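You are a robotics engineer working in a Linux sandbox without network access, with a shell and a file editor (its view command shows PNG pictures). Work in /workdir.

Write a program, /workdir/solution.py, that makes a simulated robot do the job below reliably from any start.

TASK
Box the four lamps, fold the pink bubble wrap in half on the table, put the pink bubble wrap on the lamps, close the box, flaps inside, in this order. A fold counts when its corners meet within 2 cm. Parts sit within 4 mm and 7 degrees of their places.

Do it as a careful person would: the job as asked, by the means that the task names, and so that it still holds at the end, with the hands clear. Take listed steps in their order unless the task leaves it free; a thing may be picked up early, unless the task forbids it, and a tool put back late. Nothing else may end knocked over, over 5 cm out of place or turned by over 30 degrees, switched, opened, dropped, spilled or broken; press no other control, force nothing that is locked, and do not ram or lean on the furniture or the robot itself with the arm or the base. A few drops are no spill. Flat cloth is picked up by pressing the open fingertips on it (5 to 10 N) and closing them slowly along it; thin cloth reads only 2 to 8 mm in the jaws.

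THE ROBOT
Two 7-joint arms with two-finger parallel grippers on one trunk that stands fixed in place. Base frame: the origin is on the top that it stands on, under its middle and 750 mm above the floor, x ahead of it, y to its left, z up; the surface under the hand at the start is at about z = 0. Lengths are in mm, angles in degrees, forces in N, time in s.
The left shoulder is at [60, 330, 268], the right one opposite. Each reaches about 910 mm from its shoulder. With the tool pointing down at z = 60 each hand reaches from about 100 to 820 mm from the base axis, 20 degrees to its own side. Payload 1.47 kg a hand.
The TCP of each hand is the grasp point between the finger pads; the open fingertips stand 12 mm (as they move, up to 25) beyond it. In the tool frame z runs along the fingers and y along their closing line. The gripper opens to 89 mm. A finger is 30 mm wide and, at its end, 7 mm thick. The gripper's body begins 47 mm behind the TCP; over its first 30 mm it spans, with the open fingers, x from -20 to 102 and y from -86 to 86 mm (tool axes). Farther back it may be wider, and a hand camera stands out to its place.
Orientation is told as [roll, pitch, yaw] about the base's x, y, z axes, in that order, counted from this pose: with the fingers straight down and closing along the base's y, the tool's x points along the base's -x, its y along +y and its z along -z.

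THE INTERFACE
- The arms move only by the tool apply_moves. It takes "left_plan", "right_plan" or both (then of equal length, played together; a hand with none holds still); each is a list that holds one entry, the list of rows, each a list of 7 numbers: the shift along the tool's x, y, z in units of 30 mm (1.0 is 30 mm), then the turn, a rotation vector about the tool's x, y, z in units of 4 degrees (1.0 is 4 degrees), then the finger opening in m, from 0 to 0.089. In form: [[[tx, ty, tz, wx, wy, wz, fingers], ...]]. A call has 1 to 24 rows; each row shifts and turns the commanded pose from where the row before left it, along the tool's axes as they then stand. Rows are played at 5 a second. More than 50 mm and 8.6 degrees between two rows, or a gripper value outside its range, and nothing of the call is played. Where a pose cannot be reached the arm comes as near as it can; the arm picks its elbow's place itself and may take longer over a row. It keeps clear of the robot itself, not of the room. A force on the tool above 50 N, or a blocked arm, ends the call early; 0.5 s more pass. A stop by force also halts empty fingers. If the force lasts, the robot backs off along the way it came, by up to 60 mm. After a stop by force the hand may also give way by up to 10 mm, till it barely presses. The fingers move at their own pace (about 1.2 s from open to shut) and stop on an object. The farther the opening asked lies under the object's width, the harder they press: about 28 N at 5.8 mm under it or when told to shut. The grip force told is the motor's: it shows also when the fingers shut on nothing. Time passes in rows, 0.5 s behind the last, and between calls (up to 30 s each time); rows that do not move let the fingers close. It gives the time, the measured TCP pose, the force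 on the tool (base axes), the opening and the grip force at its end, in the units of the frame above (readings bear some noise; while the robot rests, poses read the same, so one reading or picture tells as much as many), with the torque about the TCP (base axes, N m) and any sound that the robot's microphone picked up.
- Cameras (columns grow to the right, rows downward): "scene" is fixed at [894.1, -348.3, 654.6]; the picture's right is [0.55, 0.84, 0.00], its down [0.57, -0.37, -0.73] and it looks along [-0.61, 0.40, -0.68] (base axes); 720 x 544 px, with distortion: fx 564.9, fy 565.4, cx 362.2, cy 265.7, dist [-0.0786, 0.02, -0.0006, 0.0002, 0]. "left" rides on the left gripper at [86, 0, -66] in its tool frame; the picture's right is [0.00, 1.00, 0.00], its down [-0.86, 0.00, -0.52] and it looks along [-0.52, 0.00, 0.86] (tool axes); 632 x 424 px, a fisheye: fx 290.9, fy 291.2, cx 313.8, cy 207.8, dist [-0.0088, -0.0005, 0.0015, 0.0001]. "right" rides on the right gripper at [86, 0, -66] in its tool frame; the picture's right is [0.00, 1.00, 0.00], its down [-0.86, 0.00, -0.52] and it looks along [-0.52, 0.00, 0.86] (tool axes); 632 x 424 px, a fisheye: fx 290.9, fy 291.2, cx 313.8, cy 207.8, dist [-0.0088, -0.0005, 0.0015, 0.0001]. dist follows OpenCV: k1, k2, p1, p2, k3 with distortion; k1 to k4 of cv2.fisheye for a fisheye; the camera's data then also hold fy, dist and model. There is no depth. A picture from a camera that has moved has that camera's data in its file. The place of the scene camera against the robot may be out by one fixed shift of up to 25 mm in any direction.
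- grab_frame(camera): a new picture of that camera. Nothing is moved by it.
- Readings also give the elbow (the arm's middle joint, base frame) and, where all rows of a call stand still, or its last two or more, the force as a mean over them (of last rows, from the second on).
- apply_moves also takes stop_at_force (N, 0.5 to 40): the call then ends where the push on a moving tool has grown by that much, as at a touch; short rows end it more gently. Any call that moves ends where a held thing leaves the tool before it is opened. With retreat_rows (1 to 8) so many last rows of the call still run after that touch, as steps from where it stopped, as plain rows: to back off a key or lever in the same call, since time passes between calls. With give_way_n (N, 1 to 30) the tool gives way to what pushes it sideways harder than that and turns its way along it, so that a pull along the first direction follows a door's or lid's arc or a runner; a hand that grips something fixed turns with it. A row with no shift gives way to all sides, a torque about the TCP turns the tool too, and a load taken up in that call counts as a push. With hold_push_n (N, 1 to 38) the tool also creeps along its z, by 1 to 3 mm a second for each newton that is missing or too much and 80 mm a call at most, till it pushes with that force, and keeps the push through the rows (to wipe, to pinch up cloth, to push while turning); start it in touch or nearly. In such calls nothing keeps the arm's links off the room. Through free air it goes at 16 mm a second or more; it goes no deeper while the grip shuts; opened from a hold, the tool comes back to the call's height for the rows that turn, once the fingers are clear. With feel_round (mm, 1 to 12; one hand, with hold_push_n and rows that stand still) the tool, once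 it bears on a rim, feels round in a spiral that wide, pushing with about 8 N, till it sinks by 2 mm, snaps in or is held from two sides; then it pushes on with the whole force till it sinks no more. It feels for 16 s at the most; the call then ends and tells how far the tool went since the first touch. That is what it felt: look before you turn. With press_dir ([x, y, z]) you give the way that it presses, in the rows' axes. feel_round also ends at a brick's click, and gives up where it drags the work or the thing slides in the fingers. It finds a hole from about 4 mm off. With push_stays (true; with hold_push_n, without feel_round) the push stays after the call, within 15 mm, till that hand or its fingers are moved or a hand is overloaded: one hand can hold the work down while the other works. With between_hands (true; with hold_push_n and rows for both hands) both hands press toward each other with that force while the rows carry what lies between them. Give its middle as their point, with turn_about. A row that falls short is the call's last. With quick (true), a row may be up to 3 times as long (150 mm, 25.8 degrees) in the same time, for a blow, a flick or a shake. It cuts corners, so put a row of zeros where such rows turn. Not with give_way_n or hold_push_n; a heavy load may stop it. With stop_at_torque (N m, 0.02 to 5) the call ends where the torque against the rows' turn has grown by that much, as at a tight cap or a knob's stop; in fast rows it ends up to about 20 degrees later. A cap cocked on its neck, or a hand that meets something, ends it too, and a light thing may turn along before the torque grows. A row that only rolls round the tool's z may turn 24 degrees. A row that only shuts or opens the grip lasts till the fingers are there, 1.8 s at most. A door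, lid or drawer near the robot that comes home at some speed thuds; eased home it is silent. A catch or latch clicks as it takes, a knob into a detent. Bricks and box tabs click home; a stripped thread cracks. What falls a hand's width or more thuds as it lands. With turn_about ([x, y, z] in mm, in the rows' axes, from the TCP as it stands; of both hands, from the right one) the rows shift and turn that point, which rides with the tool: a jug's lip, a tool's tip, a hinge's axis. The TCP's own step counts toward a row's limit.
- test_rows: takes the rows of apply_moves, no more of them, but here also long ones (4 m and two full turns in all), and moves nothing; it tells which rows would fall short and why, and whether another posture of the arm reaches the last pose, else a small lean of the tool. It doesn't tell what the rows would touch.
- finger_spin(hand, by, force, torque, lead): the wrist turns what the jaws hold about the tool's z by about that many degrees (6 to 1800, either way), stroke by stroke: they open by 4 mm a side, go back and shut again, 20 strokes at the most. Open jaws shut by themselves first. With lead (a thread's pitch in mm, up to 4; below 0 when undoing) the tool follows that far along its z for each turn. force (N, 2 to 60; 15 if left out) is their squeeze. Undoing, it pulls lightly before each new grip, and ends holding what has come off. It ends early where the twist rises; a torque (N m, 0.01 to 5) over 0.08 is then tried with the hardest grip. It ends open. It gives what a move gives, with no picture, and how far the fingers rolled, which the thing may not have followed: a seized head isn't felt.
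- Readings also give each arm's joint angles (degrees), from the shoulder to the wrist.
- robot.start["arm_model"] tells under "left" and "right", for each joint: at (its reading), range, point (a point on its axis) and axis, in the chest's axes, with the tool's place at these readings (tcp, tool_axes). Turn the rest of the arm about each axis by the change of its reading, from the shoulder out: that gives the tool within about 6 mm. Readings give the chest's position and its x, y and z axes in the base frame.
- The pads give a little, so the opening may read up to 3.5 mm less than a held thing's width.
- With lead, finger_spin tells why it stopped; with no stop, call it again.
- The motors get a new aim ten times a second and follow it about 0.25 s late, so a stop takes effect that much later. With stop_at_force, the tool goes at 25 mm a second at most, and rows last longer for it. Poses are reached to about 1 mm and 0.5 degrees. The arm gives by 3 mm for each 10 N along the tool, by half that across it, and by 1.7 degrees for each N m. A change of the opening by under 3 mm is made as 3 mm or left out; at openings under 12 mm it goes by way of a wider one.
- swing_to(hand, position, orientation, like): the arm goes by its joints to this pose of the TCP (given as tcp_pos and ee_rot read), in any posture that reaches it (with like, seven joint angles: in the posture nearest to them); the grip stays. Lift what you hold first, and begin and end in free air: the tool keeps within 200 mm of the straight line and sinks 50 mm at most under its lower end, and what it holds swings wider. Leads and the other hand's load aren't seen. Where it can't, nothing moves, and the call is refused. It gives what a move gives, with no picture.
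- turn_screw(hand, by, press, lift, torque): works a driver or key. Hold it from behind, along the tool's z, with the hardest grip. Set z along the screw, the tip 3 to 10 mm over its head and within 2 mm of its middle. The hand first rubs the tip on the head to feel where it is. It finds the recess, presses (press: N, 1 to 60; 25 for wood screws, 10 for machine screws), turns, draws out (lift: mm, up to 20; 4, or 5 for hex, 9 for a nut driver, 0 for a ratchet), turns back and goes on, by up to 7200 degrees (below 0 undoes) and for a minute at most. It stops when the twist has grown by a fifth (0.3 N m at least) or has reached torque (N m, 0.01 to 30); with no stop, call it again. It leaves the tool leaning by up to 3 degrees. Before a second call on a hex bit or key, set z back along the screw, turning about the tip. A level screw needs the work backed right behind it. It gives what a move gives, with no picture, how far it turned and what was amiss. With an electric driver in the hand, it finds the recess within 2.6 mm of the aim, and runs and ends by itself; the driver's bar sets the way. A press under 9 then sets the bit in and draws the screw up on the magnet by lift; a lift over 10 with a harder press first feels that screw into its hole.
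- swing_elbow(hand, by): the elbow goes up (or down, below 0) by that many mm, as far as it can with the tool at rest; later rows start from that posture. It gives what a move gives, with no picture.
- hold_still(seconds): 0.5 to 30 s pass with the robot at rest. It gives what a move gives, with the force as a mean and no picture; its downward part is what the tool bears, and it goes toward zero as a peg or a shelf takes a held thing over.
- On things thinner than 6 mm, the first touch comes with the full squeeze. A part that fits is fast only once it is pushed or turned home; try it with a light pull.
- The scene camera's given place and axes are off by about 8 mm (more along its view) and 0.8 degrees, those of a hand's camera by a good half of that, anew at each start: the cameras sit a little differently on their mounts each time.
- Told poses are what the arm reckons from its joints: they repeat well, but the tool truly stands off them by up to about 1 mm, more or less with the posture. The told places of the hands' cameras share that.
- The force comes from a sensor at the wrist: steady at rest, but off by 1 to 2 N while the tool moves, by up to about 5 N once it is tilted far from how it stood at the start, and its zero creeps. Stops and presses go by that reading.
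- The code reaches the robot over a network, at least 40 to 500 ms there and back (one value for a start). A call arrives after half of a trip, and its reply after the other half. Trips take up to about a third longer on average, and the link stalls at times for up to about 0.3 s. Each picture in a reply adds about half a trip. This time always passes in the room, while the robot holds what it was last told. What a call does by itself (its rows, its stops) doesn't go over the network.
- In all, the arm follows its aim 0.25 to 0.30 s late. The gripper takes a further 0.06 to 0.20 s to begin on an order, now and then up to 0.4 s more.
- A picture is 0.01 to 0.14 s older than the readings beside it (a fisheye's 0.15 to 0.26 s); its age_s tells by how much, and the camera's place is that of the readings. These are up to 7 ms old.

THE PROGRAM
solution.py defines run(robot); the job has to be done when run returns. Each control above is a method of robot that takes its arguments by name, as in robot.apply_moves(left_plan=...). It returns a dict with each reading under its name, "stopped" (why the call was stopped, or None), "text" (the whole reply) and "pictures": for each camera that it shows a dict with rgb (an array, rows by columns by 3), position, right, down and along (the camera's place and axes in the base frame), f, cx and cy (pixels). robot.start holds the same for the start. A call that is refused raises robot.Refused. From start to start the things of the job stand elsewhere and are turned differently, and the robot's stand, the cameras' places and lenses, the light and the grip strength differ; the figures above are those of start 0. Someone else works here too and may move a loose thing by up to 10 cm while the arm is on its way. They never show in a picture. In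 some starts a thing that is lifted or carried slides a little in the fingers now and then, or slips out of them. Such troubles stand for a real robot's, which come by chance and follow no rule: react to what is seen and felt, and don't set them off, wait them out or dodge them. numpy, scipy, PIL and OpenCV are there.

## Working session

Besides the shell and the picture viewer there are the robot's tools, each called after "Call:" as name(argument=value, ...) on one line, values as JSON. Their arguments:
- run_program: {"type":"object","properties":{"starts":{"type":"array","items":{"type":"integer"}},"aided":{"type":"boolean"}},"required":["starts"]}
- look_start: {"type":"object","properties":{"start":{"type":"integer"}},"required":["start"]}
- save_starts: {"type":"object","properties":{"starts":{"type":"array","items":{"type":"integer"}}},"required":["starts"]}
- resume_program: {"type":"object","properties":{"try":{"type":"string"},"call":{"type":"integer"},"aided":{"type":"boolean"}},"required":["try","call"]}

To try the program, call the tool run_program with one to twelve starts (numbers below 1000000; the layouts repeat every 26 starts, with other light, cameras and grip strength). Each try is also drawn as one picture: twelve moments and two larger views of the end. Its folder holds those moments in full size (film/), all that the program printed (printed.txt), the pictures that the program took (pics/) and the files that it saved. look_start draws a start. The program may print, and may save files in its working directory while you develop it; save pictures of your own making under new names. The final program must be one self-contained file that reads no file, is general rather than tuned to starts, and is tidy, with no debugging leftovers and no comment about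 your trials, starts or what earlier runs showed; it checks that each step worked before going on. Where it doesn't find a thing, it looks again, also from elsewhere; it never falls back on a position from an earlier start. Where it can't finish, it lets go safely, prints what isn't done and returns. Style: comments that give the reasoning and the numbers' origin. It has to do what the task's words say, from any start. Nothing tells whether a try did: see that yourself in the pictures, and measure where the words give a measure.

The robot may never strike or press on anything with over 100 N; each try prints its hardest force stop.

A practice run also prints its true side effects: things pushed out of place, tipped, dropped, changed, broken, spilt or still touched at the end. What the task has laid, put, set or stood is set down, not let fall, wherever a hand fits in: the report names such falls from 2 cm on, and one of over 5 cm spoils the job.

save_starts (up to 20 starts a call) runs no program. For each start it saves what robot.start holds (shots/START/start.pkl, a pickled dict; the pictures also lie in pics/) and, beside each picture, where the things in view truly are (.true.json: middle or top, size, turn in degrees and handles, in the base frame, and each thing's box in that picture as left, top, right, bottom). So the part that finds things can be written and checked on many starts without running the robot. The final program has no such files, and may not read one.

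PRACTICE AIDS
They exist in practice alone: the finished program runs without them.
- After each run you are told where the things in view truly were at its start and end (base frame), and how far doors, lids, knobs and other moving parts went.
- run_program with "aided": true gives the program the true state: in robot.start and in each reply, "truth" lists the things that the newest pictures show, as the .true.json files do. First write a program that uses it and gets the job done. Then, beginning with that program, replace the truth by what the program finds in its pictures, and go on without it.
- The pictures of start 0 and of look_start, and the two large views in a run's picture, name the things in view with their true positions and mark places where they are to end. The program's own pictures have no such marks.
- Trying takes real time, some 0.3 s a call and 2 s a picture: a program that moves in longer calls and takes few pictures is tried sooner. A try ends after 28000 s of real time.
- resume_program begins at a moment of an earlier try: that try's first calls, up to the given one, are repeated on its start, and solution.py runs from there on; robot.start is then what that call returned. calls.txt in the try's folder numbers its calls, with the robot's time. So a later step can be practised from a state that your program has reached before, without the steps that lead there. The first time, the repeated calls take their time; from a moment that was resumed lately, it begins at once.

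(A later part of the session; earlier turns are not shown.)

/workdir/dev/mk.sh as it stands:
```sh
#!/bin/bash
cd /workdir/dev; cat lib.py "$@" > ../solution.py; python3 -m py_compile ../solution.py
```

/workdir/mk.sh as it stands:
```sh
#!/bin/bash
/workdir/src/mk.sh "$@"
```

```bash
cd /workdir; sed -n 330,660p src/d_job.py; cat src/z_harness.py; cat src/mk.sh; cat dev/sm.sh
```

```text
        axes = pointing_down(easy_yaw('right', box.centre, box.yaw + 90))
        arms.swing('right', box.at(gap.mean(), 0, arms.SWING_HEIGHT), axes)
        arms.go('right', To(box.at(gap.mean(), 0, 85), opening=0, rows=6))
        arms.go('right', To(box.at(gap.mean(), 0, 38)), step=6, stop_at_force=5)
        opening = min(np.ptp(widest_gap) - 18, OPEN)
        arms.go('right', To(box.at(widest_gap.mean(), 0, arms.place['right'][2]), opening=opening, rows=10))
        arms.go('right', To(opening=opening - 8, rows=2), To(arms.place['right'] + UP * 70))

    # ------------------------------------------------------------ the wrap

    SKEW, AIM_U = 10.5, 5

    def see_wrap(self):
        """Finds the wrap on the table with the left camera. Gives its shape, flat or folded."""
        arms = self.arms
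        arms.park('right')
        for x, y, distance in ((500, 380, 420), (400, 250, 500), (450, 520, 500)):
            view = arms.view('left', np.array([x, self.lane + y, 0.]), distance, 180)
            Box(self.box).hide_in(view)
            for shape in (FlatWrap, FoldedWrap):
                self.wrap = locate(shape, view)
                if self.wrap is not None:
                    return shape
        raise Setback('the wrap is not to be seen lying open or folded')

    def fold_wrap(self):
        if self.see_wrap() is FlatWrap:
            self.pinch_middle()
            self.lay_folded()
        self.see_fold()
        if self.wrap[4] > 135.2:
            self.even_edges()
            self.see_fold()

    def even_edges(self):
        """The shut fingers push against the upper half's edge, which rolls back till both edges are level."""
        arms, sheet = self.arms, Frame(self.wrap)
        start = sheet.at(0, -self.wrap[4] - 22, tip(0))
        arms.swing('left', at_height(start, arms.SWING_HEIGHT), pointing_down(sheet.yaw + 180))
        arms.go('left', To(start + UP * 10, opening=0, rows=6))
        arms.go('left', To(start - UP * 6), step=3, stop_at_force=3)
        arms.shift('left', UP * .5 + sheet.v * 50, step=5)
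        here = arms.place['left']
        arms.go('left', To(here - sheet.v * 12 + UP * 5), To(at_height(here - sheet.v * 12, 120)), To(opening=OPEN))
        self.wrap[:2] += sheet.v[:2] * 20

    def see_fold(self):
        """Looks at the folded wrap from straight above."""
        self.arms.park('right')
        view = self.arms.view('left', Frame(self.wrap).at(0, -75, 0), 280, 180)
        pose = locate(FoldedWrap, view, self.wrap)
        if pose is None:
            raise Setback('the wrap does not lie folded')
        self.wrap = pose
        return view

    def pinch_middle(self):
        """Pinched up in its middle, the sheet hangs in two equal halves."""
        arms = self.arms
        # Pinched square, this sheet hangs askew; a turn of the jaws by 12 degrees evens that out.
        skew = self.SKEW
        arms.swing('left', at_height(self.wrap, arms.SWING_HEIGHT), pointing_down(self.wrap[2] + 180 + skew))
        pose = locate(FlatWrap, arms.look('left'), self.wrap)
        if pose is None or apart(pose, self.wrap) > 30:
            raise Setback('the wrap is no longer where it was seen')
        self.wrap, opening = pose, 60
        axes = pointing_down(pose[2] + 180 + skew)
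        arms.go('left', To(at_height(pose, 80), axes, opening), To(at_height(pose, tip(opening) + 14)))
        arms.go('left', To(at_height(pose, tip(opening) - 5)), step=3, stop_at_force=3)
        arms.go('left', To(), To(opening=0, rows=12), To(rows=2), hold_push_n=7)
        arms.go('left', To(arms.place['left'] + UP * 180, pointing_down(180)), step=20)
        if not self.holds_wrap(arms.look('left')):
            raise Setback('the wrap did not come up with the fingers')

    def holds_wrap(self, view):
        """The fold of a held sheet runs from between the fingertips toward the camera."""
        arms = self.arms
        x, z = np.meshgrid(np.arange(25., 70, 3), np.arange(10., 30, 3))
        points = arms.tcp('left') + np.stack([x, np.zeros(x.shape), z], -1) @ arms.tool_axes('left').T
        flat = fit(FlatWrap, [view], self.wrap[:3])[1] > .6
        return view.share(points, Camera.pink) > .5 and not flat

    def lay_folded(self):
        """The hanging edges touch the table together; the hand then draws the fold away and down."""
        arms = self.arms
        # Beyond where the open lid will lie (to 410 from the lane), and short of the other things.
        fold = Frame([540, self.lane + 545, 0])
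        axes = leaning(180, fold.v, 45)

        def tips_at(v, z):
            return To(fold.at(0, v, z) - axes[:, 2] * 24, axes)

        arms.go('left', tips_at(-165, 170), step=15, turn_step=6)
        arms.go('left', *[tips_at(v, z) for v, z in ((-115, 120), (-65, 70), (-25, 35), (0, 12))], step=12)
        # The loop swells as it is let go. The hand backs off with it, so as not to roll the upper half.
        point = arms.place['left'] + lower_tip(axes, 7)
        way = closing_about(point, axes, 7, 70, 8)
        arms.go('left', *[to._replace(place=to.place + fold.v * .7 * max(0, to.opening - 15)) for to in way])
        here = arms.place['left']
        arms.go('left', To(here + fold.v * 15 + UP * 2), To(here + fold.v * 25 + UP * 80), step=20)
        self.wrap = np.array([*fold.at(0, 10, 0)[:2], 0, *FoldedWrap.rest])

    def cover_lamps(self):
        view = self.bring_box_to_close()
        if not self.wrap_is_inside(view):
            self.see_fold()
            self.take_by_fold()
            self.lay_in_box()
            if not self.wrap_is_inside(self.see_box()):
                raise Setback('the wrap does not lie inside the box')

    def wrap_is_inside(self, view):
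        box = Box(self.box)
        u, v = np.meshgrid(np.arange(-130, 131, 4), np.arange(-120, 121, 4))
        pink = view.chart(box.at(u, v, 62), Camera.pink) > 0
        return pink[(abs(u) < 60) & (abs(v) < 45)].mean() > .9 and pink[(abs(u) > 110) | (abs(v) > 103)].mean() < .02

    def take_by_fold(self):
        """One finger slides under the loop and stays still while the other comes down on it."""
        arms, sheet = self.arms, Frame(self.wrap)
        axes, opening = leaning(sheet.yaw + 180, sheet.v, 45), 66
        point = sheet.at(0, -24, 9)
        ready = point - lower_tip(axes, opening)
        arms.swing('left', at_height(ready + sheet.v * 45, arms.SWING_HEIGHT), axes)
        arms.go('left', To(ready + sheet.v * 45 + UP * 60, opening=opening), step=20)
        arms.look('left')
        arms.go('left', To(ready + sheet.v * 40, rows=3), To(ready, rows=5))
        arms.go('left', *closing_about(point, axes, opening, 7, 10), To(opening=0, rows=3))
        here = arms.place['left']
        arms.go('left', *[To(here + sheet.v * v + UP * z) for v, z in ((-30, 60), (-70, 170), (-75, 250))], step=15)

    def lay_in_box(self):
        """As on the table: the free edges touch the lamps near the front, the fold goes to the hinge."""
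        arms = self.arms

        def tip_at(v, z):
            box = Box(self.box)
            axes = leaning(box.yaw + 180, box.v, 45)
            return To(box.at(self.AIM_U, v, z) - lower_tip(axes, 7), axes)

        arms.go('left', tip_at(-25, 245), step=20)
        arms.wait(1)
        view = arms.look('left')
        if not self.holds_wrap(view):
            raise Setback('the wrap is not in the fingers')
        view.hide_colour(Camera.pink)
        self.spot_box(view)
        box, axes = Box(self.box), tip_at(0, 0).axes
        way = (-25, 245), (-25, 205), (-22, 175), (0, 125), (25, 85), (47, 56)
        arms.go('left', *[tip_at(v, z) for v, z in way], step=12)
        arms.go('left', *closing_about(box.at(self.AIM_U, *way[-1]), axes, 7, 70, 8))
        here = arms.place['left']
        arms.go('left', To(here + box.v * 25 + UP * 10), To(here + box.v * 45 + UP * 30), step=10)
        arms.shift('left', box.v * 90 + UP * 120, step=20)

    # ------------------------------------------------------------ closing

    def close_box(self):
        if not (self.closing and self.see_lowered_lid()):
            self.fold_flaps()
            self.lower_lid()
        self.tuck_in()
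        if not self.see_lowered_lid() or self.box[3] > 3.5:
            raise Setback('the lid does not stay shut')

    def fold_flaps(self):
        self.closing = True
        # Each flap shoves the wrap's upper half sideways. The sheet's own skew is toward +u, so
        # the +u flap comes last and takes some of it back.
        for side in (-1, 1):
            if not self.flap_is_in(self.see_box(), side):
                self.fold_flap(side)
        view = self.see_box()
        if not all(self.flap_is_in(view, side) for side in (-1, 1)):
            raise Setback('a flap does not stay in')

    def flap_is_in(self, view, side):
        """Whether its outer face shows beyond the slot, where it would at 45 degrees or less."""
        v, r = np.meshgrid(np.arange(-60, 61, 5), np.arange(62, 73, 2))
        return view.share(Box(self.box).on_flap(side, 42, v, r), Camera.outer_card) > .5

    def fold_flap(self, side):
        """The shut fingers slide under the flap from the front, sweep it over and press it flat."""
        arms, box = self.arms, Box(self.box)
        axes = leaning(box.yaw + 90, -box.v, 40)

        def tips_at(u, v, z):
            return To(box.at(side * u, v, z) - axes[:, 2] * tip(0), axes, 0)

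        arms.swing('right', tips_at(150, -125, 190).place, axes)
        arms.go('right', tips_at(150, -125, 170)._replace(rows=5), tips_at(150, -125, 22))
        arc = (150, -72, 22), (148, -72, 50), (140, -70, 78), (122, -66, 98), (100, -60, 108), (72, -58, 102), (55, -58, 85)
        arms.go('right', *[tips_at(*point) for point in arc], step=14)
        arms.go('right', tips_at(50, -58, 71), step=5)
        arms.wait(3)  # the crease sets a little; let go, the flap springs back to about 36 degrees
        arms.go('right', tips_at(55, -58, 90), tips_at(70, -60, 130), tips_at(70, -90, 170), step=20)
        arms.grip('right', OPEN)

    def on_lid(self, angle):
        """Where the left hand's shut fingers, leant 40 degrees back, go to hold the lid at an angle.

        First their flat lifts the lid's end from below, then their tips push on its outer face,
        nearer to the hinge as it comes down, so as to leave room for the other hand.
        """
        box = Box(self.box)
        axes = leaning(box.yaw + 90, box.v, 40)
        outward = box.v * sind(angle) + UP * cosd(angle)
        if angle > 130:
            point = box.on_lid(angle, 0, 176) + axes[:, 2] * 16 - axes[:, 0] * 16.5
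        elif angle > 40:
            point = box.on_lid(angle, 0, 160) + outward * 1.5 - axes[:, 0] * 15
        else:
            point = box.on_lid(angle, 0, np.interp(angle, (12, 40), (150, 130))) + outward * 1.5 + axes[:, 0] * 15
        return To(point - axes[:, 2] * tip(0), axes, 0)

    def right_tips_at(self, v, z, lean, edge):
        """The right hand from the front, open to 80, with the upper (1) or lower (-1) edge of its tips at (v, z)."""
        box = Box(self.box)
        axes = leaning(box.yaw + 90, -box.v, lean)
        return To(box.at(0, v, z) - axes[:, 2] * tip(80) + axes[:, 0] * 15 * edge, axes, 80)

    def raise_lid(self):
        """Bends up a lid that has sagged nearly to the table, from its side, where there is room under it."""
        arms, box = self.arms, Box(self.box)
        axes = leaning(box.yaw + 180, -box.u, 40)

        def tips_at(u, angle):
            point = box.on_lid(angle, u, 110) - UP * 19 - axes[:, 2] * tip(0)
            return To(point, axes, 0)

        beside = tips_at(-135, 195)
        arms.swing('left', at_height(beside.place, arms.SWING_HEIGHT), axes)
        arms.go('left', To(beside.place + UP * 40, opening=0, rows=6), beside._replace(rows=3))
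        arms.go('left', *[tips_at(-90, angle) for angle in (195, 180, 165, 150, 135)], step=12)
        arms.wait(3)
        arms.go('left', *[tips_at(-90, angle) for angle in (150, 165, 180)], tips_at(-135, 180), step=12)

    def lower_lid(self):
        """The right hand holds both flaps down, one with each finger, till the lid is over them."""
        arms, box = self.arms, Box(self.box)
        if self.box[3] > 190:
            arms.park('right')
            self.raise_lid()
        hover = self.right_tips_at(-72, 188, 45, -1)
        arms.swing('right', at_height(hover.place, max(hover.place[2], arms.SWING_HEIGHT)), hover.axes)
        arms.go('right', self.right_tips_at(-72, 150, 45, -1)._replace(rows=5))
        arms.go('right', self.right_tips_at(-72, 68, 45, -1), step=12)
        arms.go('right', self.right_tips_at(-72, 58, 45, -1), step=3)
        # The left fingers come in from beyond the tuck, 3 mm above the table.
        under = self.on_lid(188.5)
        behind = under.place + box.v * 50
        arms.swing('left', at_height(behind, 230), under.axes)
        arms.go('left', To(behind + UP * 60, opening=0, rows=5), To(behind, rows=3), under._replace(rows=3))
        arms.go('left', *[self.on_lid(angle) for angle in np.linspace(188.5, 35, 22)[1:]], step=25)
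        here = arms.place['right']
        arms.go('right', To(here + UP * 6), To(here + UP * 8 - box.v * 60), step=15)

    def tuck_in(self):
        """The tuck stands at 68 degrees and so points past the front wall; it has to be bent to 90."""
        arms = self.arms
        ready = {'left': self.on_lid(35), 'right': self.right_tips_at(-135, 106, 55, 1)}
        for hand, to in ready.items():
            if norm(arms.place[hand] - to.place) > 100:
                arms.swing(hand, at_height(to.place, 260), to.axes)
                arms.go(hand, to._replace(rows=6))
        arms.go('left', *[self.on_lid(angle) for angle in (28, 20, 14, 12.2)])
        arms.go('right', ready['right'])
        # Card springs back the less the longer it is held: first the lid's hinge and the flaps are set.
        arms.go('left', self.on_lid(4), step=6)
        arms.go('left', self.on_lid(-2), step=2, stop_at_force=2)
        arms.wait(30)
        arms.go('left', self.on_lid(12.2), step=12)
        # The right fingertips follow the tuck's end on its arc; then the lid comes down and they leave.
        arc = [(-110, 106), (-104, 103), (-102, 95), (-99, 88), (-94, 81), (-89, 76)] + [(-84, 73)] * 4
        right = [self.right_tips_at(v, z, 55, 1) for v, z in arc + [(-105, 73), (-125, 73), (-125, 73)]]
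        left = [self.on_lid(angle) for angle in [12.2] * 7 + [10.3, 7.7, 6.2, 3.9, 1.7, 0]]
        arms.play({'right': [to[:3] for to in right], 'left': [to[:3] for to in left]})
        arms.wait(30)
        arms.shift('left', UP * 28, step=1.5)  # eased off slowly, the lid gathers no speed to jump open
        arms.shift('left', UP * 62)
        arms.go('right', self.right_tips_at(-150, 200, 55, 1))

    def see_lowered_lid(self):
        self.arms.park('left')
        view = self.arms.view('right', at_height(self.box, 60), 300, 180)
        pose = locate(LoweredLid, view, np.r_[self.box[:3], LoweredLid.rest])
        if pose is not None:
            self.box = pose
        return pose is not None

    # ------------------------------------------------------------ when something went wrong

    def let_go(self):
        """Sets down whatever a hand may hold, opens it and lifts it clear."""
        arms = self.arms
        for hand in SHOULDER:
            if arms.squeeze(hand) > 4 and arms.width(hand) > 1:
                arms.go(hand, To(at_height(arms.place[hand], min(40, arms.place[hand][2]))), step=6, stop_at_force=4)
                arms.grip(hand, min(arms.width(hand) + 16, OPEN))
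            arms.rise(hand, arms.SWING_HEIGHT)
            arms.grip(hand, OPEN)


def run(robot):
    job = Job(robot)
    steps = [('make room and set up the cameras', job.get_ready, 3),
             ('box the four lamps', job.box_lamps, 7),
             ('fold the wrap in half', job.fold_wrap, 4),
             ('put the wrap on the lamps', job.cover_lamps, 4),
             ('close the box', job.close_box, 4)]
    for number, (name, step, attempts) in enumerate(steps):
        for _ in range(attempts):
            try:
                step()
                break
            except Setback as setback:
                print(f'Could not {name}: {setback}')
                try:
                    job.let_go()
                except Setback as second:
                    print(f'Could not lift the hands clear: {second}')
        else:
            print('Not done:', '; '.join(name for name, _, _ in steps[number:]))
            return
    print('Done.')


# ================= practice harness (never part of the final file) =================
import pickle, copy, functools, traceback
np.set_printoptions(precision=1, suppress=True, linewidth=200)
LOG, TRUTH, STATES, STACK = [], {}, {}, []
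TRACE = open('trace.txt', 'w')
class Tap:
    def __init__(s, robot):
        s.r, s.start, s.Refused, s.n = robot, robot.start, robot.Refused, 0; s.take(robot.start)
    def take(s, rep):
        tr = rep.get('truth') or []
        if isinstance(tr, dict): tr = tr.get('things', tr)
        for t in tr:
            n = t['name']
            if 'wrapped lamp' in n: n = 'lamp%d' % round(max(t['size']))
            old = TRUTH.get(n)
            if old and (n in ('pink bubble wrap', 'mailer box') or n[:4] == 'lamp' and n != 'lamps') and 'left_tcp_pos' in rep:
                d = np.subtract(t['centre'], old['centre']); near = min(norm(np.subtract(rep[h+'_tcp_pos'], c)) for h in SHOULDER for c in (t['centre'], old['centre']))
                if norm(d) > 3: print(s.n, STACK[-1:], n, old['centre'], '->', t['centre'], 'hand %.0f' % near, np.array(rep['left_tcp_pos']).round(), np.array(rep['right_tcp_pos']).round(), file=TRACE, flush=True)
            TRUTH[n] = t
        if rep.get('heard') and 'thud' not in str(rep['heard']): print('  HEARD', rep['heard'], rep.get('clock'))
        if rep.get('stopped') and 'as was asked' not in rep['stopped']: print('  STOP', s.n, rep['stopped'][:150])
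        return rep
    def __getattr__(s, name):
        def call(**kw):
            s.n += 1; return s.take(getattr(s.r, name)(**kw))
        return call
def say(*a): print(*a, file=NOTES, flush=True)
def wst():
    w = TRUTH.get('pink bubble wrap')
    if not w: return ''
    C = np.array(w['own_corners']); ex = unit(C[3]-C[0]); ey = np.cross(UP, ex); b = TRUTH.get('mailer box'); loc = ''
    if b and apart(w['centre'], b['centre']) < 110:
        f = Frame([*b['centre'][:2], b['yaw']]); loc = ' in box c(%d,%d) yaw%d ' % (*f.local(np.array(w['centre'])), heading(ex)-b['yaw']) + ' '.join('(%d,%d,%d)' % (*f.local(c), c[2]) for c in C)
    d = [(int((C[i]-C[j])@ex), int((C[i]-C[j])@ey)) for i, j in ((1, 0), (2, 3))]
    (a, b), (c, e) = d
    return 'wrap top%d dx%+.0f dy%+.0f rot%+.0f gaps %.0f %.0f' % (w['top_z'], (a+c)/2, (b+e)/2, e-b, norm(C[0]-C[1]), norm(C[2]-C[3])) + loc
def bst(job):
    b = TRUTH.get('mailer box')
    if not b or job.box is None: return ''
    return 'boxerr %s ' % (job.box[:3]-[*b['centre'][:2], b['yaw']]) + ' '.join('%s%.0f' % (k[11:13], TRUTH[k]['now']) for k in sorted(TRUTH) if k.startswith('mailer box '))
def lst(job):
    b = TRUTH.get('mailer box')
    if not b: return ''
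    f = Frame([*b['centre'][:2], b['yaw']])
    return ' '.join('%s(%d,%d,%d)' % (n[4:], *f.local(np.array(t['centre'])), t['centre'][2]) for n, t in TRUTH.items() if n[:4] == 'lamp' and n != 'lamps' and apart(t['centre'], f.centre) < 130)
def tapped(name):
    f = getattr(Job, name)
    @functools.wraps(f)
    def g(job, *a, **k):
        STACK.append(name); arms = job.arms
        STATES[arms.robot.n] = STATES.get(arms.robot.n) or dict(at=name, bin=job.bin, box=copy.deepcopy(job.box), wrap=copy.deepcopy(job.wrap), lane=job.lane, closing=job.closing, opening=dict(arms.opening), cams={h: dict(vars(c)) for h, c in arms.cameras.items()})
        pickle.dump(STATES, open('states.pkl', 'wb')); n0 = arms.robot.n
        try: r = f(job, *a, **k)
        except Setback as e: say('  '*len(STACK)+name, n0, 'SETBACK', e); raise
        finally: STACK.pop()
        extra = ''
        if name in ('calibrate',): extra = '%s %s' % (r, arms.cameras[a[0]].mount)
        elif name == 'survey': extra = 'lane %.0f bin %s %s' % (job.lane, job.bin, bst(job))
        elif name in ('see_box', 'drag_box', 'nudge_box'): extra = '%s %s %s' % (job.box, bst(job), lst(job))
        elif name == 'see_lamps': extra = ' '.join(str(p[:5]) for p in r)
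        elif name == 'pick_lamp': extra = '%s %s w%.1f f%.1f' % (a[0], r[:5], arms.width(a[0]), arms.squeeze(a[0]))
        elif name == 'lamp_offset': extra = '%.1f' % r
        elif name == 'put_lamp': extra = 'u%.0f high %.0f %s' % (a[2], arms.place[a[0]][2]-60-job.lamp_grasp_height(a[1]), lst(job))
        elif name == 'spread': extra = '%s %s %s' % (*a, lst(job))
        elif name in ('see_fold', 'see_wrap', 'pinch_middle', 'take_by_fold'): extra = '%s w%.1f %s' % (job.wrap, arms.width('left'), wst())
        else: extra = '%s %s %s' % (r if isinstance(r, (bool, float, np.bool_, tuple, np.ndarray, list)) else '', wst(), bst(job))
        say('  '*len(STACK)+name, '%d-%d t%.0f' % (n0, arms.robot.n, arms.reading['clock']), extra)
        if name in LOUD: print(name, extra)
        return r
    setattr(Job, name, g)
LOUD = ()
for name, f in list(vars(Job).items()):
    if callable(f) and not isinstance(f, staticmethod) and name[0] != '_' and name not in ('wide_views', 'spot_box', 'on_lid', 'right_tips_at', 'bring_box', 'bring_box_to_pack', 'bring_box_to_close'): tapped(name)
plain_look = Arms.look
def look(arms, hand):
    v = plain_look(arms, hand)
    LOG.append(dict(tag=STACK[-1] if STACK else '', stack=list(STACK), n=arms.robot.n, cam=hand, truth=copy.deepcopy(TRUTH), p=arms.tcp(hand), R=arms.tool_axes(hand), g=arms.width(hand), camera=dict(vars(v.camera))))
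    pickle.dump(LOG, open('log.pkl', 'wb'))
    return v
Arms.look = look
plain_run = run
def run(robot):
    global NOTES
    NOTES = open('notes.txt', 'w')
    STATES['model'] = {k: robot.start[k] for k in ('arm_model', 'chest position')}
    vary(robot)
    plain_run(Tap(robot))
    print('END', wst()[:60])
def vary(robot): pass
#!/bin/bash
# mk.sh [extra files] : practice build ; mk.sh final : the final file
cd /workdir/src
if [ "$1" = final ]; then cat a_geom.py b_vision.py c_arms.py d_job.py > ../solution.py; else cat a_geom.py b_vision.py c_arms.py d_job.py z_harness.py "$@" > ../solution.py; fi
cat a_geom.py b_vision.py c_arms.py d_job.py > /workdir/dev/sol.py
python3 -m py_compile ../solution.py
#!/bin/bash
# summary of the wrap's state through the runs of one batch
cd /workdir/runs
for d in $1_*; do echo -n "${d#*_} $(grep VARY $d/notes.txt | cut -c6-) "; python3 - $d <<'P'
import sys,re
o=[];last=None
for l in open(sys.argv[1]+'/notes.txt'):
    k=l.split()[0]; m=re.search(r'dx(\S+) dy(\S+) rot(\S+) gaps (\d+) (\d+)(?: in box c(\S+) yaw(\S+))?',l)
    if 'SETBACK' in l and l.startswith('  '+k): o.append('!'+l.split('SETBACK')[1].strip()[:40])
    if m and k in('see_fold','lay_in_box','fold_flaps','tuck_in'):
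        t='%s %s %s g%d'%(m[1],m[2],m[3],max(int(m[4]),int(m[5])))
        if k=='see_fold':
            if t==last: continue
            last=t; t='V%.0f '%float(re.search(r'\[(.*?)\]',l)[1].split()[4])+t
        if k in('lay_in_box','tuck_in'): t+=' c%s y%s'%(m[6],m[7])
        if k=='tuck_in': t+=' '+' '.join(re.findall(r'(?:li|tu)\d+',l))
        o.append(t)
print(' | '.join(o))
P
done
```

```bash
cd /workdir; ./mk.sh final; wc -l solution.py; grep -n "open(" solution.py | head
```

```text
1388 solution.py
```

Call:
run_program(starts=[104,131,158,185,212,239])

```text
start 104: the program ran to its end; ended at 539 s after 295 calls; force stops 0; side effects: none; picture: runs/050_start104/film.png
truly, at the start (base frame, mm): mailer box middle [399.0, -199.0, 30.0], turned -13.0 degrees; long wrapped lamp middle [287.0, 256.0, 21.0], turned -87.0 degrees; short wrapped lamp middle [324.0, 176.0, 21.0], turned -92.0 degrees; long wrapped lamp middle [296.0, 108.0, 21.0], turned -88.0 degrees; long wrapped lamp middle [316.0, -1.0, 21.0], turned -100.0 degrees; pink bubble wrap middle [540.0, 115.0, 2.0], its own corners [[458.0, 270.0, 2.0], [458.0, -40.0, 3.0], [622.0, -40.0, 2.0], [623.0, 270.0, 2.0]], 100% lying open; table top [350.0, 50.0, 0.0], turned -90.0 degrees; lamps top [399.0, -199.0, 45.0], turned -13.0 degrees; mailer box lid middle [440.0, -24.0, 60.0], turned to 180.9 degrees (shut 0.0, open 180.0); mailer box left flap middle [266.0, -165.0, 58.0], turned to 180.1 degrees (shut 0.0, open 180.0); mailer box tuck flap middle [460.0, 68.0, 74.0], turned to 68.0 degrees (shut 90.0, open 0.0); white weighing tray middle [295.0, 358.0, 13.0], turned -90.0 degrees; mailer box right flap middle [529.0, -227.0, 76.0], turned to 152.1 degrees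 (shut 0.0, open 180.0); green pass sticker middle [350.0, 458.0, 1.0], turned -70.0 degrees; green pass sticker middle [300.0, 455.0, 1.0], turned -80.0 degrees; sticker sheet middle [300.0, 455.0, 0.0], turned -86.0 degrees
truly, at the end (base frame, mm): mailer box middle [478.0, -79.0, 30.0], turned 0.0 degrees; long wrapped lamp middle [550.0, -81.0, 24.0], turned 1.0 degrees; short wrapped lamp middle [461.0, -82.0, 24.0], turned -3.0 degrees; long wrapped lamp middle [507.0, -81.0, 24.0], turned -2.0 degrees; long wrapped lamp middle [406.0, -80.0, 24.0], turned 4.0 degrees; pink bubble wrap middle [481.0, -76.0, 49.0], its own corners [[402.0, -144.0, 42.0], [403.0, -154.0, 45.0], [566.0, -132.0, 50.0], [567.0, -149.0, 46.0]], 49% lying open; table top [350.0, 50.0, 0.0], turned -90.0 degrees; lamps top [478.0, -79.0, 45.0], turned 0.0 degrees; mailer box left flap middle [415.0, -76.0, 59.0], turned to 1.0 degrees (shut 0.0, open 180.0); mailer box lid middle [478.0, -77.0, 62.0], turned to 0.4 degrees (shut 0.0, open 180.0); mailer box right flap middle [541.0, -77.0, 59.0], turned to 1.0 degrees (shut 0.0, open 180.0); parcel scale tare button middle [238.0, 591.0, 19.0], slid to -0.0 (shut 0.0, open 2.0); parcel scale middle [345.0, 665.0, 9.0], turned -90.0 degrees; green pass sticker middle [250.0, 451.0, 1.0], turned -90.0 degrees; green pass sticker middle [300.0, 455.0, 1.0], turned -80.0 degrees; sticker sheet middle [300.0, 455.0, 0.0], turned -86.0 degrees
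truly, parts that move: mailer box lid turns from 0 (shut) to 180 (open) degrees: 180.9 at the start, 0.4 to 185.2 on the way, 0.4 at the end; mailer box left flap turns from 0 (shut) to 180 (open) degrees: 180.1 at the start, -0 to 180.5 on the way, 1 at the end; mailer box tuck flap turns from 90 (shut) to 0 (open) degrees: 68 at the start, 16.2 to 87.7 on the way, 87.6 at the end; mailer box right flap turns from 0 (shut) to 180 (open) degrees: 152.1 at the start, -0 to 152.6 on the way, 1 at the end; parcel scale tare button slides from 0 (shut) to 2 (open) mm: -0 at the start, -0 to -0 on the way, -0 at the end; print key slides from 0 (shut) to 3 (open) mm: -0 at the start, -0 to -0 on the way, -0 at the end
Done.

start 131: the program ran to its end; ended at 531 s after 294 calls; force stops 0; side effects: none; picture: runs/050_start131/film.png
truly, at the start (base frame, mm): mailer box middle [389.0, -263.0, 30.0], turned -8.0 degrees; long wrapped lamp middle [263.0, 154.0, 21.0], turned -87.0 degrees; short wrapped lamp middle [336.0, 76.0, 21.0], turned -94.0 degrees; long wrapped lamp middle [262.0, 11.0, 21.0], turned -88.0 degrees; long wrapped lamp middle [237.0, -84.0, 21.0], turned -83.0 degrees; pink bubble wrap middle [540.0, 15.0, 2.0], its own corners [[458.0, 170.0, 2.0], [457.0, -140.0, 3.0], [622.0, -140.0, 2.0], [623.0, 170.0, 2.0]], 100% lying open; lamps top [389.0, -263.0, 45.0], turned -8.0 degrees; mailer box lid middle [415.0, -85.0, 60.0], turned to 180.9 degrees (shut 0.0, open 180.0); mailer box right flap middle [521.0, -279.0, 76.0], turned to 152.1 degrees (shut 0.0, open 180.0); mailer box tuck flap middle [428.0, 8.0, 74.0], turned to 68.0 degrees (shut 90.0, open 0.0); mailer box left flap middle [254.0, -241.0, 58.0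], turned to 180.1 degrees (shut 0.0, open 180.0); white weighing tray middle [295.0, 258.0, 13.0], turned -90.0 degrees; green pass sticker middle [350.0, 358.0, 1.0], turned -70.0 degrees
truly, at the end (base frame, mm): mailer box middle [480.0, -180.0, 30.0], turned -1.0 degrees; long wrapped lamp middle [551.0, -182.0, 24.0], turned -1.0 degrees; short wrapped lamp middle [462.0, -182.0, 24.0], turned -2.0 degrees; long wrapped lamp middle [509.0, -183.0, 24.0], turned -4.0 degrees; long wrapped lamp middle [408.0, -176.0, 24.0], turned 2.0 degrees; pink bubble wrap middle [474.0, -175.0, 49.0], its own corners [[393.0, -241.0, 42.0], [387.0, -241.0, 47.0], [552.0, -239.0, 50.0], [557.0, -252.0, 45.0]], 49% lying open; table top [350.0, -50.0, 0.0], turned -90.0 degrees; lamps top [480.0, -180.0, 45.0], turned -1.0 degrees; mailer box left flap middle [417.0, -177.0, 59.0], turned to 1.0 degrees (shut 0.0, open 180.0); mailer box lid middle [480.0, -178.0, 62.0], turned to 0.3 degrees (shut 0.0, open 180.0); mailer box right flap middle [543.0, -179.0, 59.0], turned to 1.0 degrees (shut 0.0, open 180.0); parcel scale tare button middle [238.0, 491.0, 19.0], slid to -0.0 (shut 0.0, open 2.0); parcel scale middle [345.0, 565.0, 9.0], turned -90.0 degrees; green pass sticker middle [250.0, 351.0, 1.0], turned -90.0 degrees; green pass sticker middle [300.0, 355.0, 1.0], turned -80.0 degrees; sticker sheet middle [300.0, 355.0, 0.0], turned -86.0 degrees
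truly, parts that move: mailer box lid turns from 0 (shut) to 180 (open) degrees: 180.9 at the start, 0.3 to 185.5 on the way, 0.3 at the end; mailer box right flap turns from 0 (shut) to 180 (open) degrees: 152.1 at the start, -0 to 152.6 on the way, 1 at the end; mailer box tuck flap turns from 90 (shut) to 0 (open) degrees: 68 at the start, 37.4 to 87.5 on the way, 87.4 at the end; mailer box left flap turns from 0 (shut) to 180 (open) degrees: 180.1 at the start, -0 to 180.6 on the way, 1 at the end; parcel scale tare button slides from 0 (shut) to 2 (open) mm: -0 at the start, -0 to -0 on the way, -0 at the end; print key slides from 0 (shut) to 3 (open) mm: -0 at the start, -0 to -0 on the way, -0 at the end
Done.

start 158: the program ran to its end; ended at 520 s after 288 calls; force stops 0; side effects: none; picture: runs/050_start158/film.png
truly, at the start (base frame, mm): mailer box middle [512.0, -207.0, 30.0], turned -43.0 degrees; long wrapped lamp middle [342.0, 256.0, 21.0], turned -93.0 degrees; short wrapped lamp middle [299.0, 182.0, 21.0], turned -95.0 degrees; long wrapped lamp middle [258.0, 113.0, 21.0], turned -86.0 degrees; long wrapped lamp middle [370.0, 35.0, 21.0], turned -82.0 degrees; pink bubble wrap middle [540.0, 115.0, 2.0], its own corners [[458.0, 270.0, 2.0], [458.0, -40.0, 3.0], [622.0, -40.0, 2.0], [623.0, 270.0, 2.0]], 100% lying open; table top [350.0, 50.0, 0.0], turned -90.0 degrees; lamps top [512.0, -207.0, 45.0], turned -43.0 degrees; mailer box left flap middle [414.0, -112.0, 58.0], turned to 180.1 degrees (shut 0.0, open 180.0); mailer box right flap middle [611.0, -296.0, 76.0], turned to 152.1 degrees (shut 0.0, open 180.0); mailer box lid middle [635.0, -76.0, 60.0], turned to 180.9 degrees (shut 0.0, open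 180.0); white weighing tray middle [295.0, 358.0, 13.0], turned -90.0 degrees; mailer box tuck flap middle [699.0, -7.0, 74.0], turned to 68.0 degrees (shut 90.0, open 0.0); marker pen middle [460.0, 470.0, 9.0], turned -70.0 degrees; green pass sticker middle [350.0, 458.0, 1.0], turned -70.0 degrees; green pass sticker middle [300.0, 455.0, 1.0], turned -80.0 degrees
truly, at the end (base frame, mm): mailer box middle [480.0, -79.0, 30.0], turned -1.0 degrees; long wrapped lamp middle [551.0, -80.0, 24.0], turned 1.0 degrees; short wrapped lamp middle [461.0, -82.0, 24.0], turned -5.0 degrees; long wrapped lamp middle [509.0, -82.0, 24.0], turned -2.0 degrees; long wrapped lamp middle [408.0, -76.0, 24.0], turned 3.0 degrees; pink bubble wrap middle [474.0, -78.0, 49.0], its own corners [[393.0, -149.0, 41.0], [387.0, -143.0, 46.0], [552.0, -143.0, 50.0], [558.0, -157.0, 45.0]], 51% lying open; table top [350.0, 50.0, 0.0], turned -90.0 degrees; lamps top [480.0, -79.0, 45.0], turned -1.0 degrees; mailer box left flap middle [417.0, -76.0, 59.0], turned to 1.0 degrees (shut 0.0, open 180.0); mailer box lid middle [480.0, -77.0, 62.0], turned to 0.5 degrees (shut 0.0, open 180.0); mailer box right flap middle [543.0, -77.0, 59.0], turned to 1.0 degrees (shut 0.0, open 180.0); mailer box tuck flap middle [478.0, -165.0, 47.0], turned to 87.6 degrees (shut 90.0, open 0.0); parcel scale tare button middle [238.0, 591.0, 19.0], slid to -0.0 (shut 0.0, open 2.0); parcel scale middle [345.0, 665.0, 9.0], turned -90.0 degrees; green pass sticker middle [250.0, 451.0, 1.0], turned -90.0 degrees; green pass sticker middle [300.0, 455.0, 1.0], turned -80.0 degrees
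truly, parts that move: mailer box left flap turns from 0 (shut) to 180 (open) degrees: 180.1 at the start, -0 to 180.7 on the way, 1 at the end; mailer box right flap turns from 0 (shut) to 180 (open) degrees: 152.1 at the start, -0 to 152.6 on the way, 1 at the end; mailer box lid turns from 0 (shut) to 180 (open) degrees: 180.9 at the start, 0.5 to 185.2 on the way, 0.5 at the end; mailer box tuck flap turns from 90 (shut) to 0 (open) degrees: 68 at the start, 20.3 to 87.6 on the way, 87.6 at the end; parcel scale tare button slides from 0 (shut) to 2 (open) mm: -0 at the start, -0 to -0 on the way, -0 at the end; print key slides from 0 (shut) to 3 (open) mm: -0 at the start, -0 to -0 on the way, -0 at the end
Done.

start 185: the program ran to its end; ended at 565 s after 298 calls; force stops 0; side effects: none; picture: runs/050_start185/film.png
truly, at the start (base frame, mm): mailer box middle [251.0, -189.0, 30.0], turned -74.0 degrees; long wrapped lamp middle [271.0, 253.0, 21.0], turned 85.0 degrees; short wrapped lamp middle [384.0, 180.0, 21.0], turned -91.0 degrees; long wrapped lamp middle [309.0, 111.0, 21.0], turned -95.0 degrees; long wrapped lamp middle [367.0, 4.0, 21.0], turned -78.0 degrees; pink bubble wrap middle [537.0, 158.0, 2.0], its own corners [[455.0, 313.0, 2.0], [455.0, 3.0, 3.0], [619.0, 3.0, 2.0], [620.0, 313.0, 2.0]], 100% lying open; table top [350.0, 50.0, 0.0], turned -90.0 degrees; lamps top [251.0, -189.0, 45.0], turned -74.0 degrees; mailer box tuck flap middle [513.0, -112.0, 75.0], turned to 68.0 degrees (shut 90.0, open 0.0); mailer box lid middle [424.0, -139.0, 61.0], turned to 180.4 degrees (shut 0.0, open 180.0); mailer box right flap middle [290.0, -316.0, 76.0], turned to 152.0 degrees (shut 0.0, open 180.0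); mailer box left flap middle [215.0, -56.0, 58.0], turned to 180.1 degrees (shut 0.0, open 180.0); white weighing tray middle [295.0, 358.0, 13.0], turned -90.0 degrees; marker pen middle [460.0, 470.0, 9.0], turned -70.0 degrees; green pass sticker middle [350.0, 458.0, 1.0], turned -70.0 degrees; green pass sticker middle [300.0, 455.0, 1.0], turned -80.0 degrees
truly, at the end (base frame, mm): mailer box middle [478.0, -83.0, 30.0], turned -1.0 degrees; long wrapped lamp middle [551.0, -87.0, 24.0], turned -179.0 degrees; short wrapped lamp middle [462.0, -86.0, 24.0], turned -4.0 degrees; long wrapped lamp middle [507.0, -85.0, 24.0], turned -3.0 degrees; long wrapped lamp middle [406.0, -83.0, 24.0], turned 3.0 degrees; pink bubble wrap middle [483.0, -77.0, 49.0], its own corners [[407.0, -146.0, 41.0], [405.0, -156.0, 45.0], [568.0, -132.0, 49.0], [572.0, -145.0, 44.0]], 50% lying open; table top [350.0, 50.0, 0.0], turned -90.0 degrees; lamps top [478.0, -83.0, 45.0], turned -1.0 degrees; mailer box left flap middle [415.0, -80.0, 59.0], turned to 1.0 degrees (shut 0.0, open 180.0); mailer box lid middle [478.0, -81.0, 62.0], turned to 0.3 degrees (shut 0.0, open 180.0); mailer box right flap middle [541.0, -82.0, 59.0], turned to 1.0 degrees (shut 0.0, open 180.0); parcel scale tare button middle [238.0, 591.0, 19.0], slid to -0.0 (shut 0.0, open 2.0); parcel scale middle [345.0, 665.0, 9.0], turned -90.0 degrees; green pass sticker middle [250.0, 451.0, 1.0], turned -90.0 degrees; green pass sticker middle [300.0, 455.0, 1.0], turned -80.0 degrees; sticker sheet middle [300.0, 455.0, 0.0], turned -86.0 degrees
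truly, parts that move: mailer box tuck flap turns from 90 (shut) to 0 (open) degrees: 68 at the start, 19.8 to 87.4 on the way, 87.4 at the end; mailer box lid turns from 0 (shut) to 180 (open) degrees: 180.4 at the start, 0.3 to 186.6 on the way, 0.3 at the end; mailer box right flap turns from 0 (shut) to 180 (open) degrees: 152 at the start, -0 to 152.6 on the way, 1 at the end; mailer box left flap turns from 0 (shut) to 180 (open) degrees: 180.1 at the start, -0 to 180.6 on the way, 1 at the end; parcel scale tare button slides from 0 (shut) to 2 (open) mm: -0 at the start, -0 to -0 on the way, -0 at the end
Done.

start 212: the program ran to its end; ended at 636 s after 286 calls; force stops 0; side effects: none; picture: runs/050_start212/film.png
truly, at the start (base frame, mm): mailer box middle [282.0, -86.0, 30.0], turned -22.0 degrees; long wrapped lamp middle [284.0, 358.0, 21.0], turned -83.0 degrees; short wrapped lamp middle [318.0, 277.0, 21.0], turned -91.0 degrees; long wrapped lamp middle [310.0, 210.0, 21.0], turned -88.0 degrees; long wrapped lamp middle [323.0, 114.0, 21.0], turned -65.0 degrees; pink bubble wrap middle [540.0, 215.0, 2.0], its own corners [[458.0, 370.0, 2.0], [458.0, 60.0, 3.0], [623.0, 60.0, 2.0], [623.0, 370.0, 2.0]], 100% lying open; lamps top [282.0, -86.0, 45.0], turned -22.0 degrees; mailer box right flap middle [407.0, -133.0, 76.0], turned to 152.1 degrees (shut 0.0, open 180.0); mailer box lid middle [349.0, 81.0, 60.0], turned to 180.9 degrees (shut 0.0, open 180.0); mailer box tuck flap middle [383.0, 168.0, 74.0], turned to 68.0 degrees (shut 90.0, open 0.0); white weighing tray middle [295.0, 458.0, 13.0], turned -90.0 degrees; green pass sticker middle [350.0, 558.0, 1.0], turned -70.0 degrees; green pass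 sticker middle [300.0, 555.0, 1.0], turned -80.0 degrees; sticker sheet middle [300.0, 555.0, 0.0], turned -86.0 degrees; mailer box left flap middle [156.0, -33.0, 58.0], turned to 180.1 degrees (shut 0.0, open 180.0); green pass sticker middle [250.0, 551.0, 1.0], turned -90.0 degrees
truly, at the end (base frame, mm): mailer box middle [480.0, 19.0, 30.0], turned -1.0 degrees; long wrapped lamp middle [552.0, 20.0, 24.0], turned 2.0 degrees; short wrapped lamp middle [461.0, 18.0, 24.0], turned -4.0 degrees; long wrapped lamp middle [509.0, 17.0, 24.0], turned -1.0 degrees; long wrapped lamp middle [408.0, 19.0, 24.0], turned 3.0 degrees; pink bubble wrap middle [483.0, 24.0, 49.0], its own corners [[403.0, -44.0, 42.0], [405.0, -54.0, 45.0], [569.0, -32.0, 50.0], [568.0, -49.0, 45.0]], 49% lying open; table top [350.0, 150.0, 0.0], turned -90.0 degrees; lamps top [480.0, 19.0, 45.0], turned -1.0 degrees; mailer box left flap middle [417.0, 23.0, 59.0], turned to 1.0 degrees (shut 0.0, open 180.0); mailer box lid middle [480.0, 21.0, 62.0], turned to 0.1 degrees (shut 0.0, open 180.0); mailer box right flap middle [543.0, 21.0, 59.0], turned to 1.0 degrees (shut 0.0, open 180.0); mailer box tuck flap middle [478.0, -67.0, 46.0], turned to 87.3 degrees (shut 90.0, open 0.0); parcel scale tare button middle [238.0, 691.0, 19.0], slid to -0.0 (shut 0.0, open 2.0); green pass sticker middle [250.0, 551.0, 1.0], turned -90.0 degrees; green pass sticker middle [300.0, 555.0, 1.0], turned -80.0 degrees; sticker sheet middle [300.0, 555.0, 0.0], turned -86.0 degrees
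truly, parts that move: mailer box right flap turns from 0 (shut) to 180 (open) degrees: 152.1 at the start, -0 to 152.7 on the way, 1 at the end; mailer box lid turns from 0 (shut) to 180 (open) degrees: 180.9 at the start, 0.1 to 185.5 on the way, 0.1 at the end; mailer box tuck flap turns from 90 (shut) to 0 (open) degrees: 68 at the start, 23.1 to 87.3 on the way, 87.3 at the end; mailer box left flap turns from 0 (shut) to 180 (open) degrees: 180.1 at the start, -0 to 180.7 on the way, 1 at the end; parcel scale tare button slides from 0 (shut) to 2 (open) mm: -0 at the start, -0 to -0 on the way, -0 at the end
Done.

start 239: the program ran to its end; ended at 612 s after 299 calls; force stops 0; side effects: none; picture: runs/050_start239/film.png
truly, at the start (base frame, mm): mailer box middle [246.0, -240.0, 30.0], turned -73.0 degrees; long wrapped lamp middle [273.0, 157.0, 21.0], turned -92.0 degrees; short wrapped lamp middle [307.0, 85.0, 21.0], turned -92.0 degrees; long wrapped lamp middle [315.0, 11.0, 21.0], turned -91.0 degrees; long wrapped lamp middle [236.0, -65.0, 21.0], turned -85.0 degrees; pink bubble wrap middle [540.0, 15.0, 2.0], its own corners [[458.0, 170.0, 2.0], [457.0, -140.0, 3.0], [622.0, -140.0, 2.0], [623.0, 170.0, 2.0]], 100% lying open; table top [350.0, -50.0, 0.0], turned -90.0 degrees; lamps top [246.0, -240.0, 45.0], turned -73.0 degrees; mailer box lid middle [418.0, -187.0, 61.0], turned to 180.4 degrees (shut 0.0, open 180.0); mailer box tuck flap middle [507.0, -160.0, 75.0], turned to 68.0 degrees (shut 90.0, open 0.0); mailer box right flap middle [287.0, -366.0, 76.0], turned to 152.0 degrees (shut 0.0, open 180.0); white weighing tray middle [295.0, 258.0, 13.0], turned -90.0 degrees; mailer box left flap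 middle [208.0, -108.0, 58.0], turned to 180.1 degrees (shut 0.0, open 180.0); marker pen middle [460.0, 370.0, 9.0], turned -70.0 degrees; green pass sticker middle [350.0, 358.0, 1.0], turned -70.0 degrees; green pass sticker middle [300.0, 355.0, 1.0], turned -80.0 degrees
truly, at the end (base frame, mm): mailer box middle [480.0, -178.0, 30.0], turned 0.0 degrees; long wrapped lamp middle [552.0, -181.0, 24.0], turned 0.0 degrees; short wrapped lamp middle [462.0, -181.0, 24.0], turned -3.0 degrees; long wrapped lamp middle [509.0, -180.0, 24.0], turned -4.0 degrees; long wrapped lamp middle [408.0, -177.0, 24.0], turned 4.0 degrees; pink bubble wrap middle [477.0, -176.0, 49.0], its own corners [[399.0, -243.0, 42.0], [396.0, -251.0, 45.0], [560.0, -236.0, 50.0], [563.0, -249.0, 45.0]], 50% lying open; table top [350.0, -50.0, 0.0], turned -90.0 degrees; lamps top [480.0, -178.0, 45.0], turned 0.0 degrees; mailer box left flap middle [417.0, -176.0, 59.0], turned to 1.0 degrees (shut 0.0, open 180.0); mailer box lid middle [480.0, -176.0, 62.0], turned to 0.4 degrees (shut 0.0, open 180.0); mailer box right flap middle [543.0, -176.0, 59.0], turned to 1.0 degrees (shut 0.0, open 180.0); mailer box tuck flap middle [480.0, -265.0, 47.0], turned to 87.5 degrees (shut 90.0, open 0.0); parcel scale tare button middle [238.0, 491.0, 19.0], slid to -0.0 (shut 0.0, open 2.0); parcel scale middle [345.0, 565.0, 9.0], turned -90.0 degrees; green pass sticker middle [250.0, 351.0, 1.0], turned -90.0 degrees; green pass sticker middle [300.0, 355.0, 1.0], turned -80.0 degrees
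truly, parts that move: mailer box lid turns from 0 (shut) to 180 (open) degrees: 180.4 at the start, 0.4 to 186.6 on the way, 0.4 at the end; mailer box tuck flap turns from 90 (shut) to 0 (open) degrees: 68 at the start, 34 to 87.6 on the way, 87.5 at the end; mailer box right flap turns from 0 (shut) to 180 (open) degrees: 152 at the start, -0 to 152.7 on the way, 1 at the end; mailer box left flap turns from 0 (shut) to 180 (open) degrees: 180.1 at the start, -0 to 180.6 on the way, 1 at the end; parcel scale tare button slides from 0 (shut) to 2 (open) mm: -0 at the start, -0 to -0 on the way, -0 at the end
Done.
```

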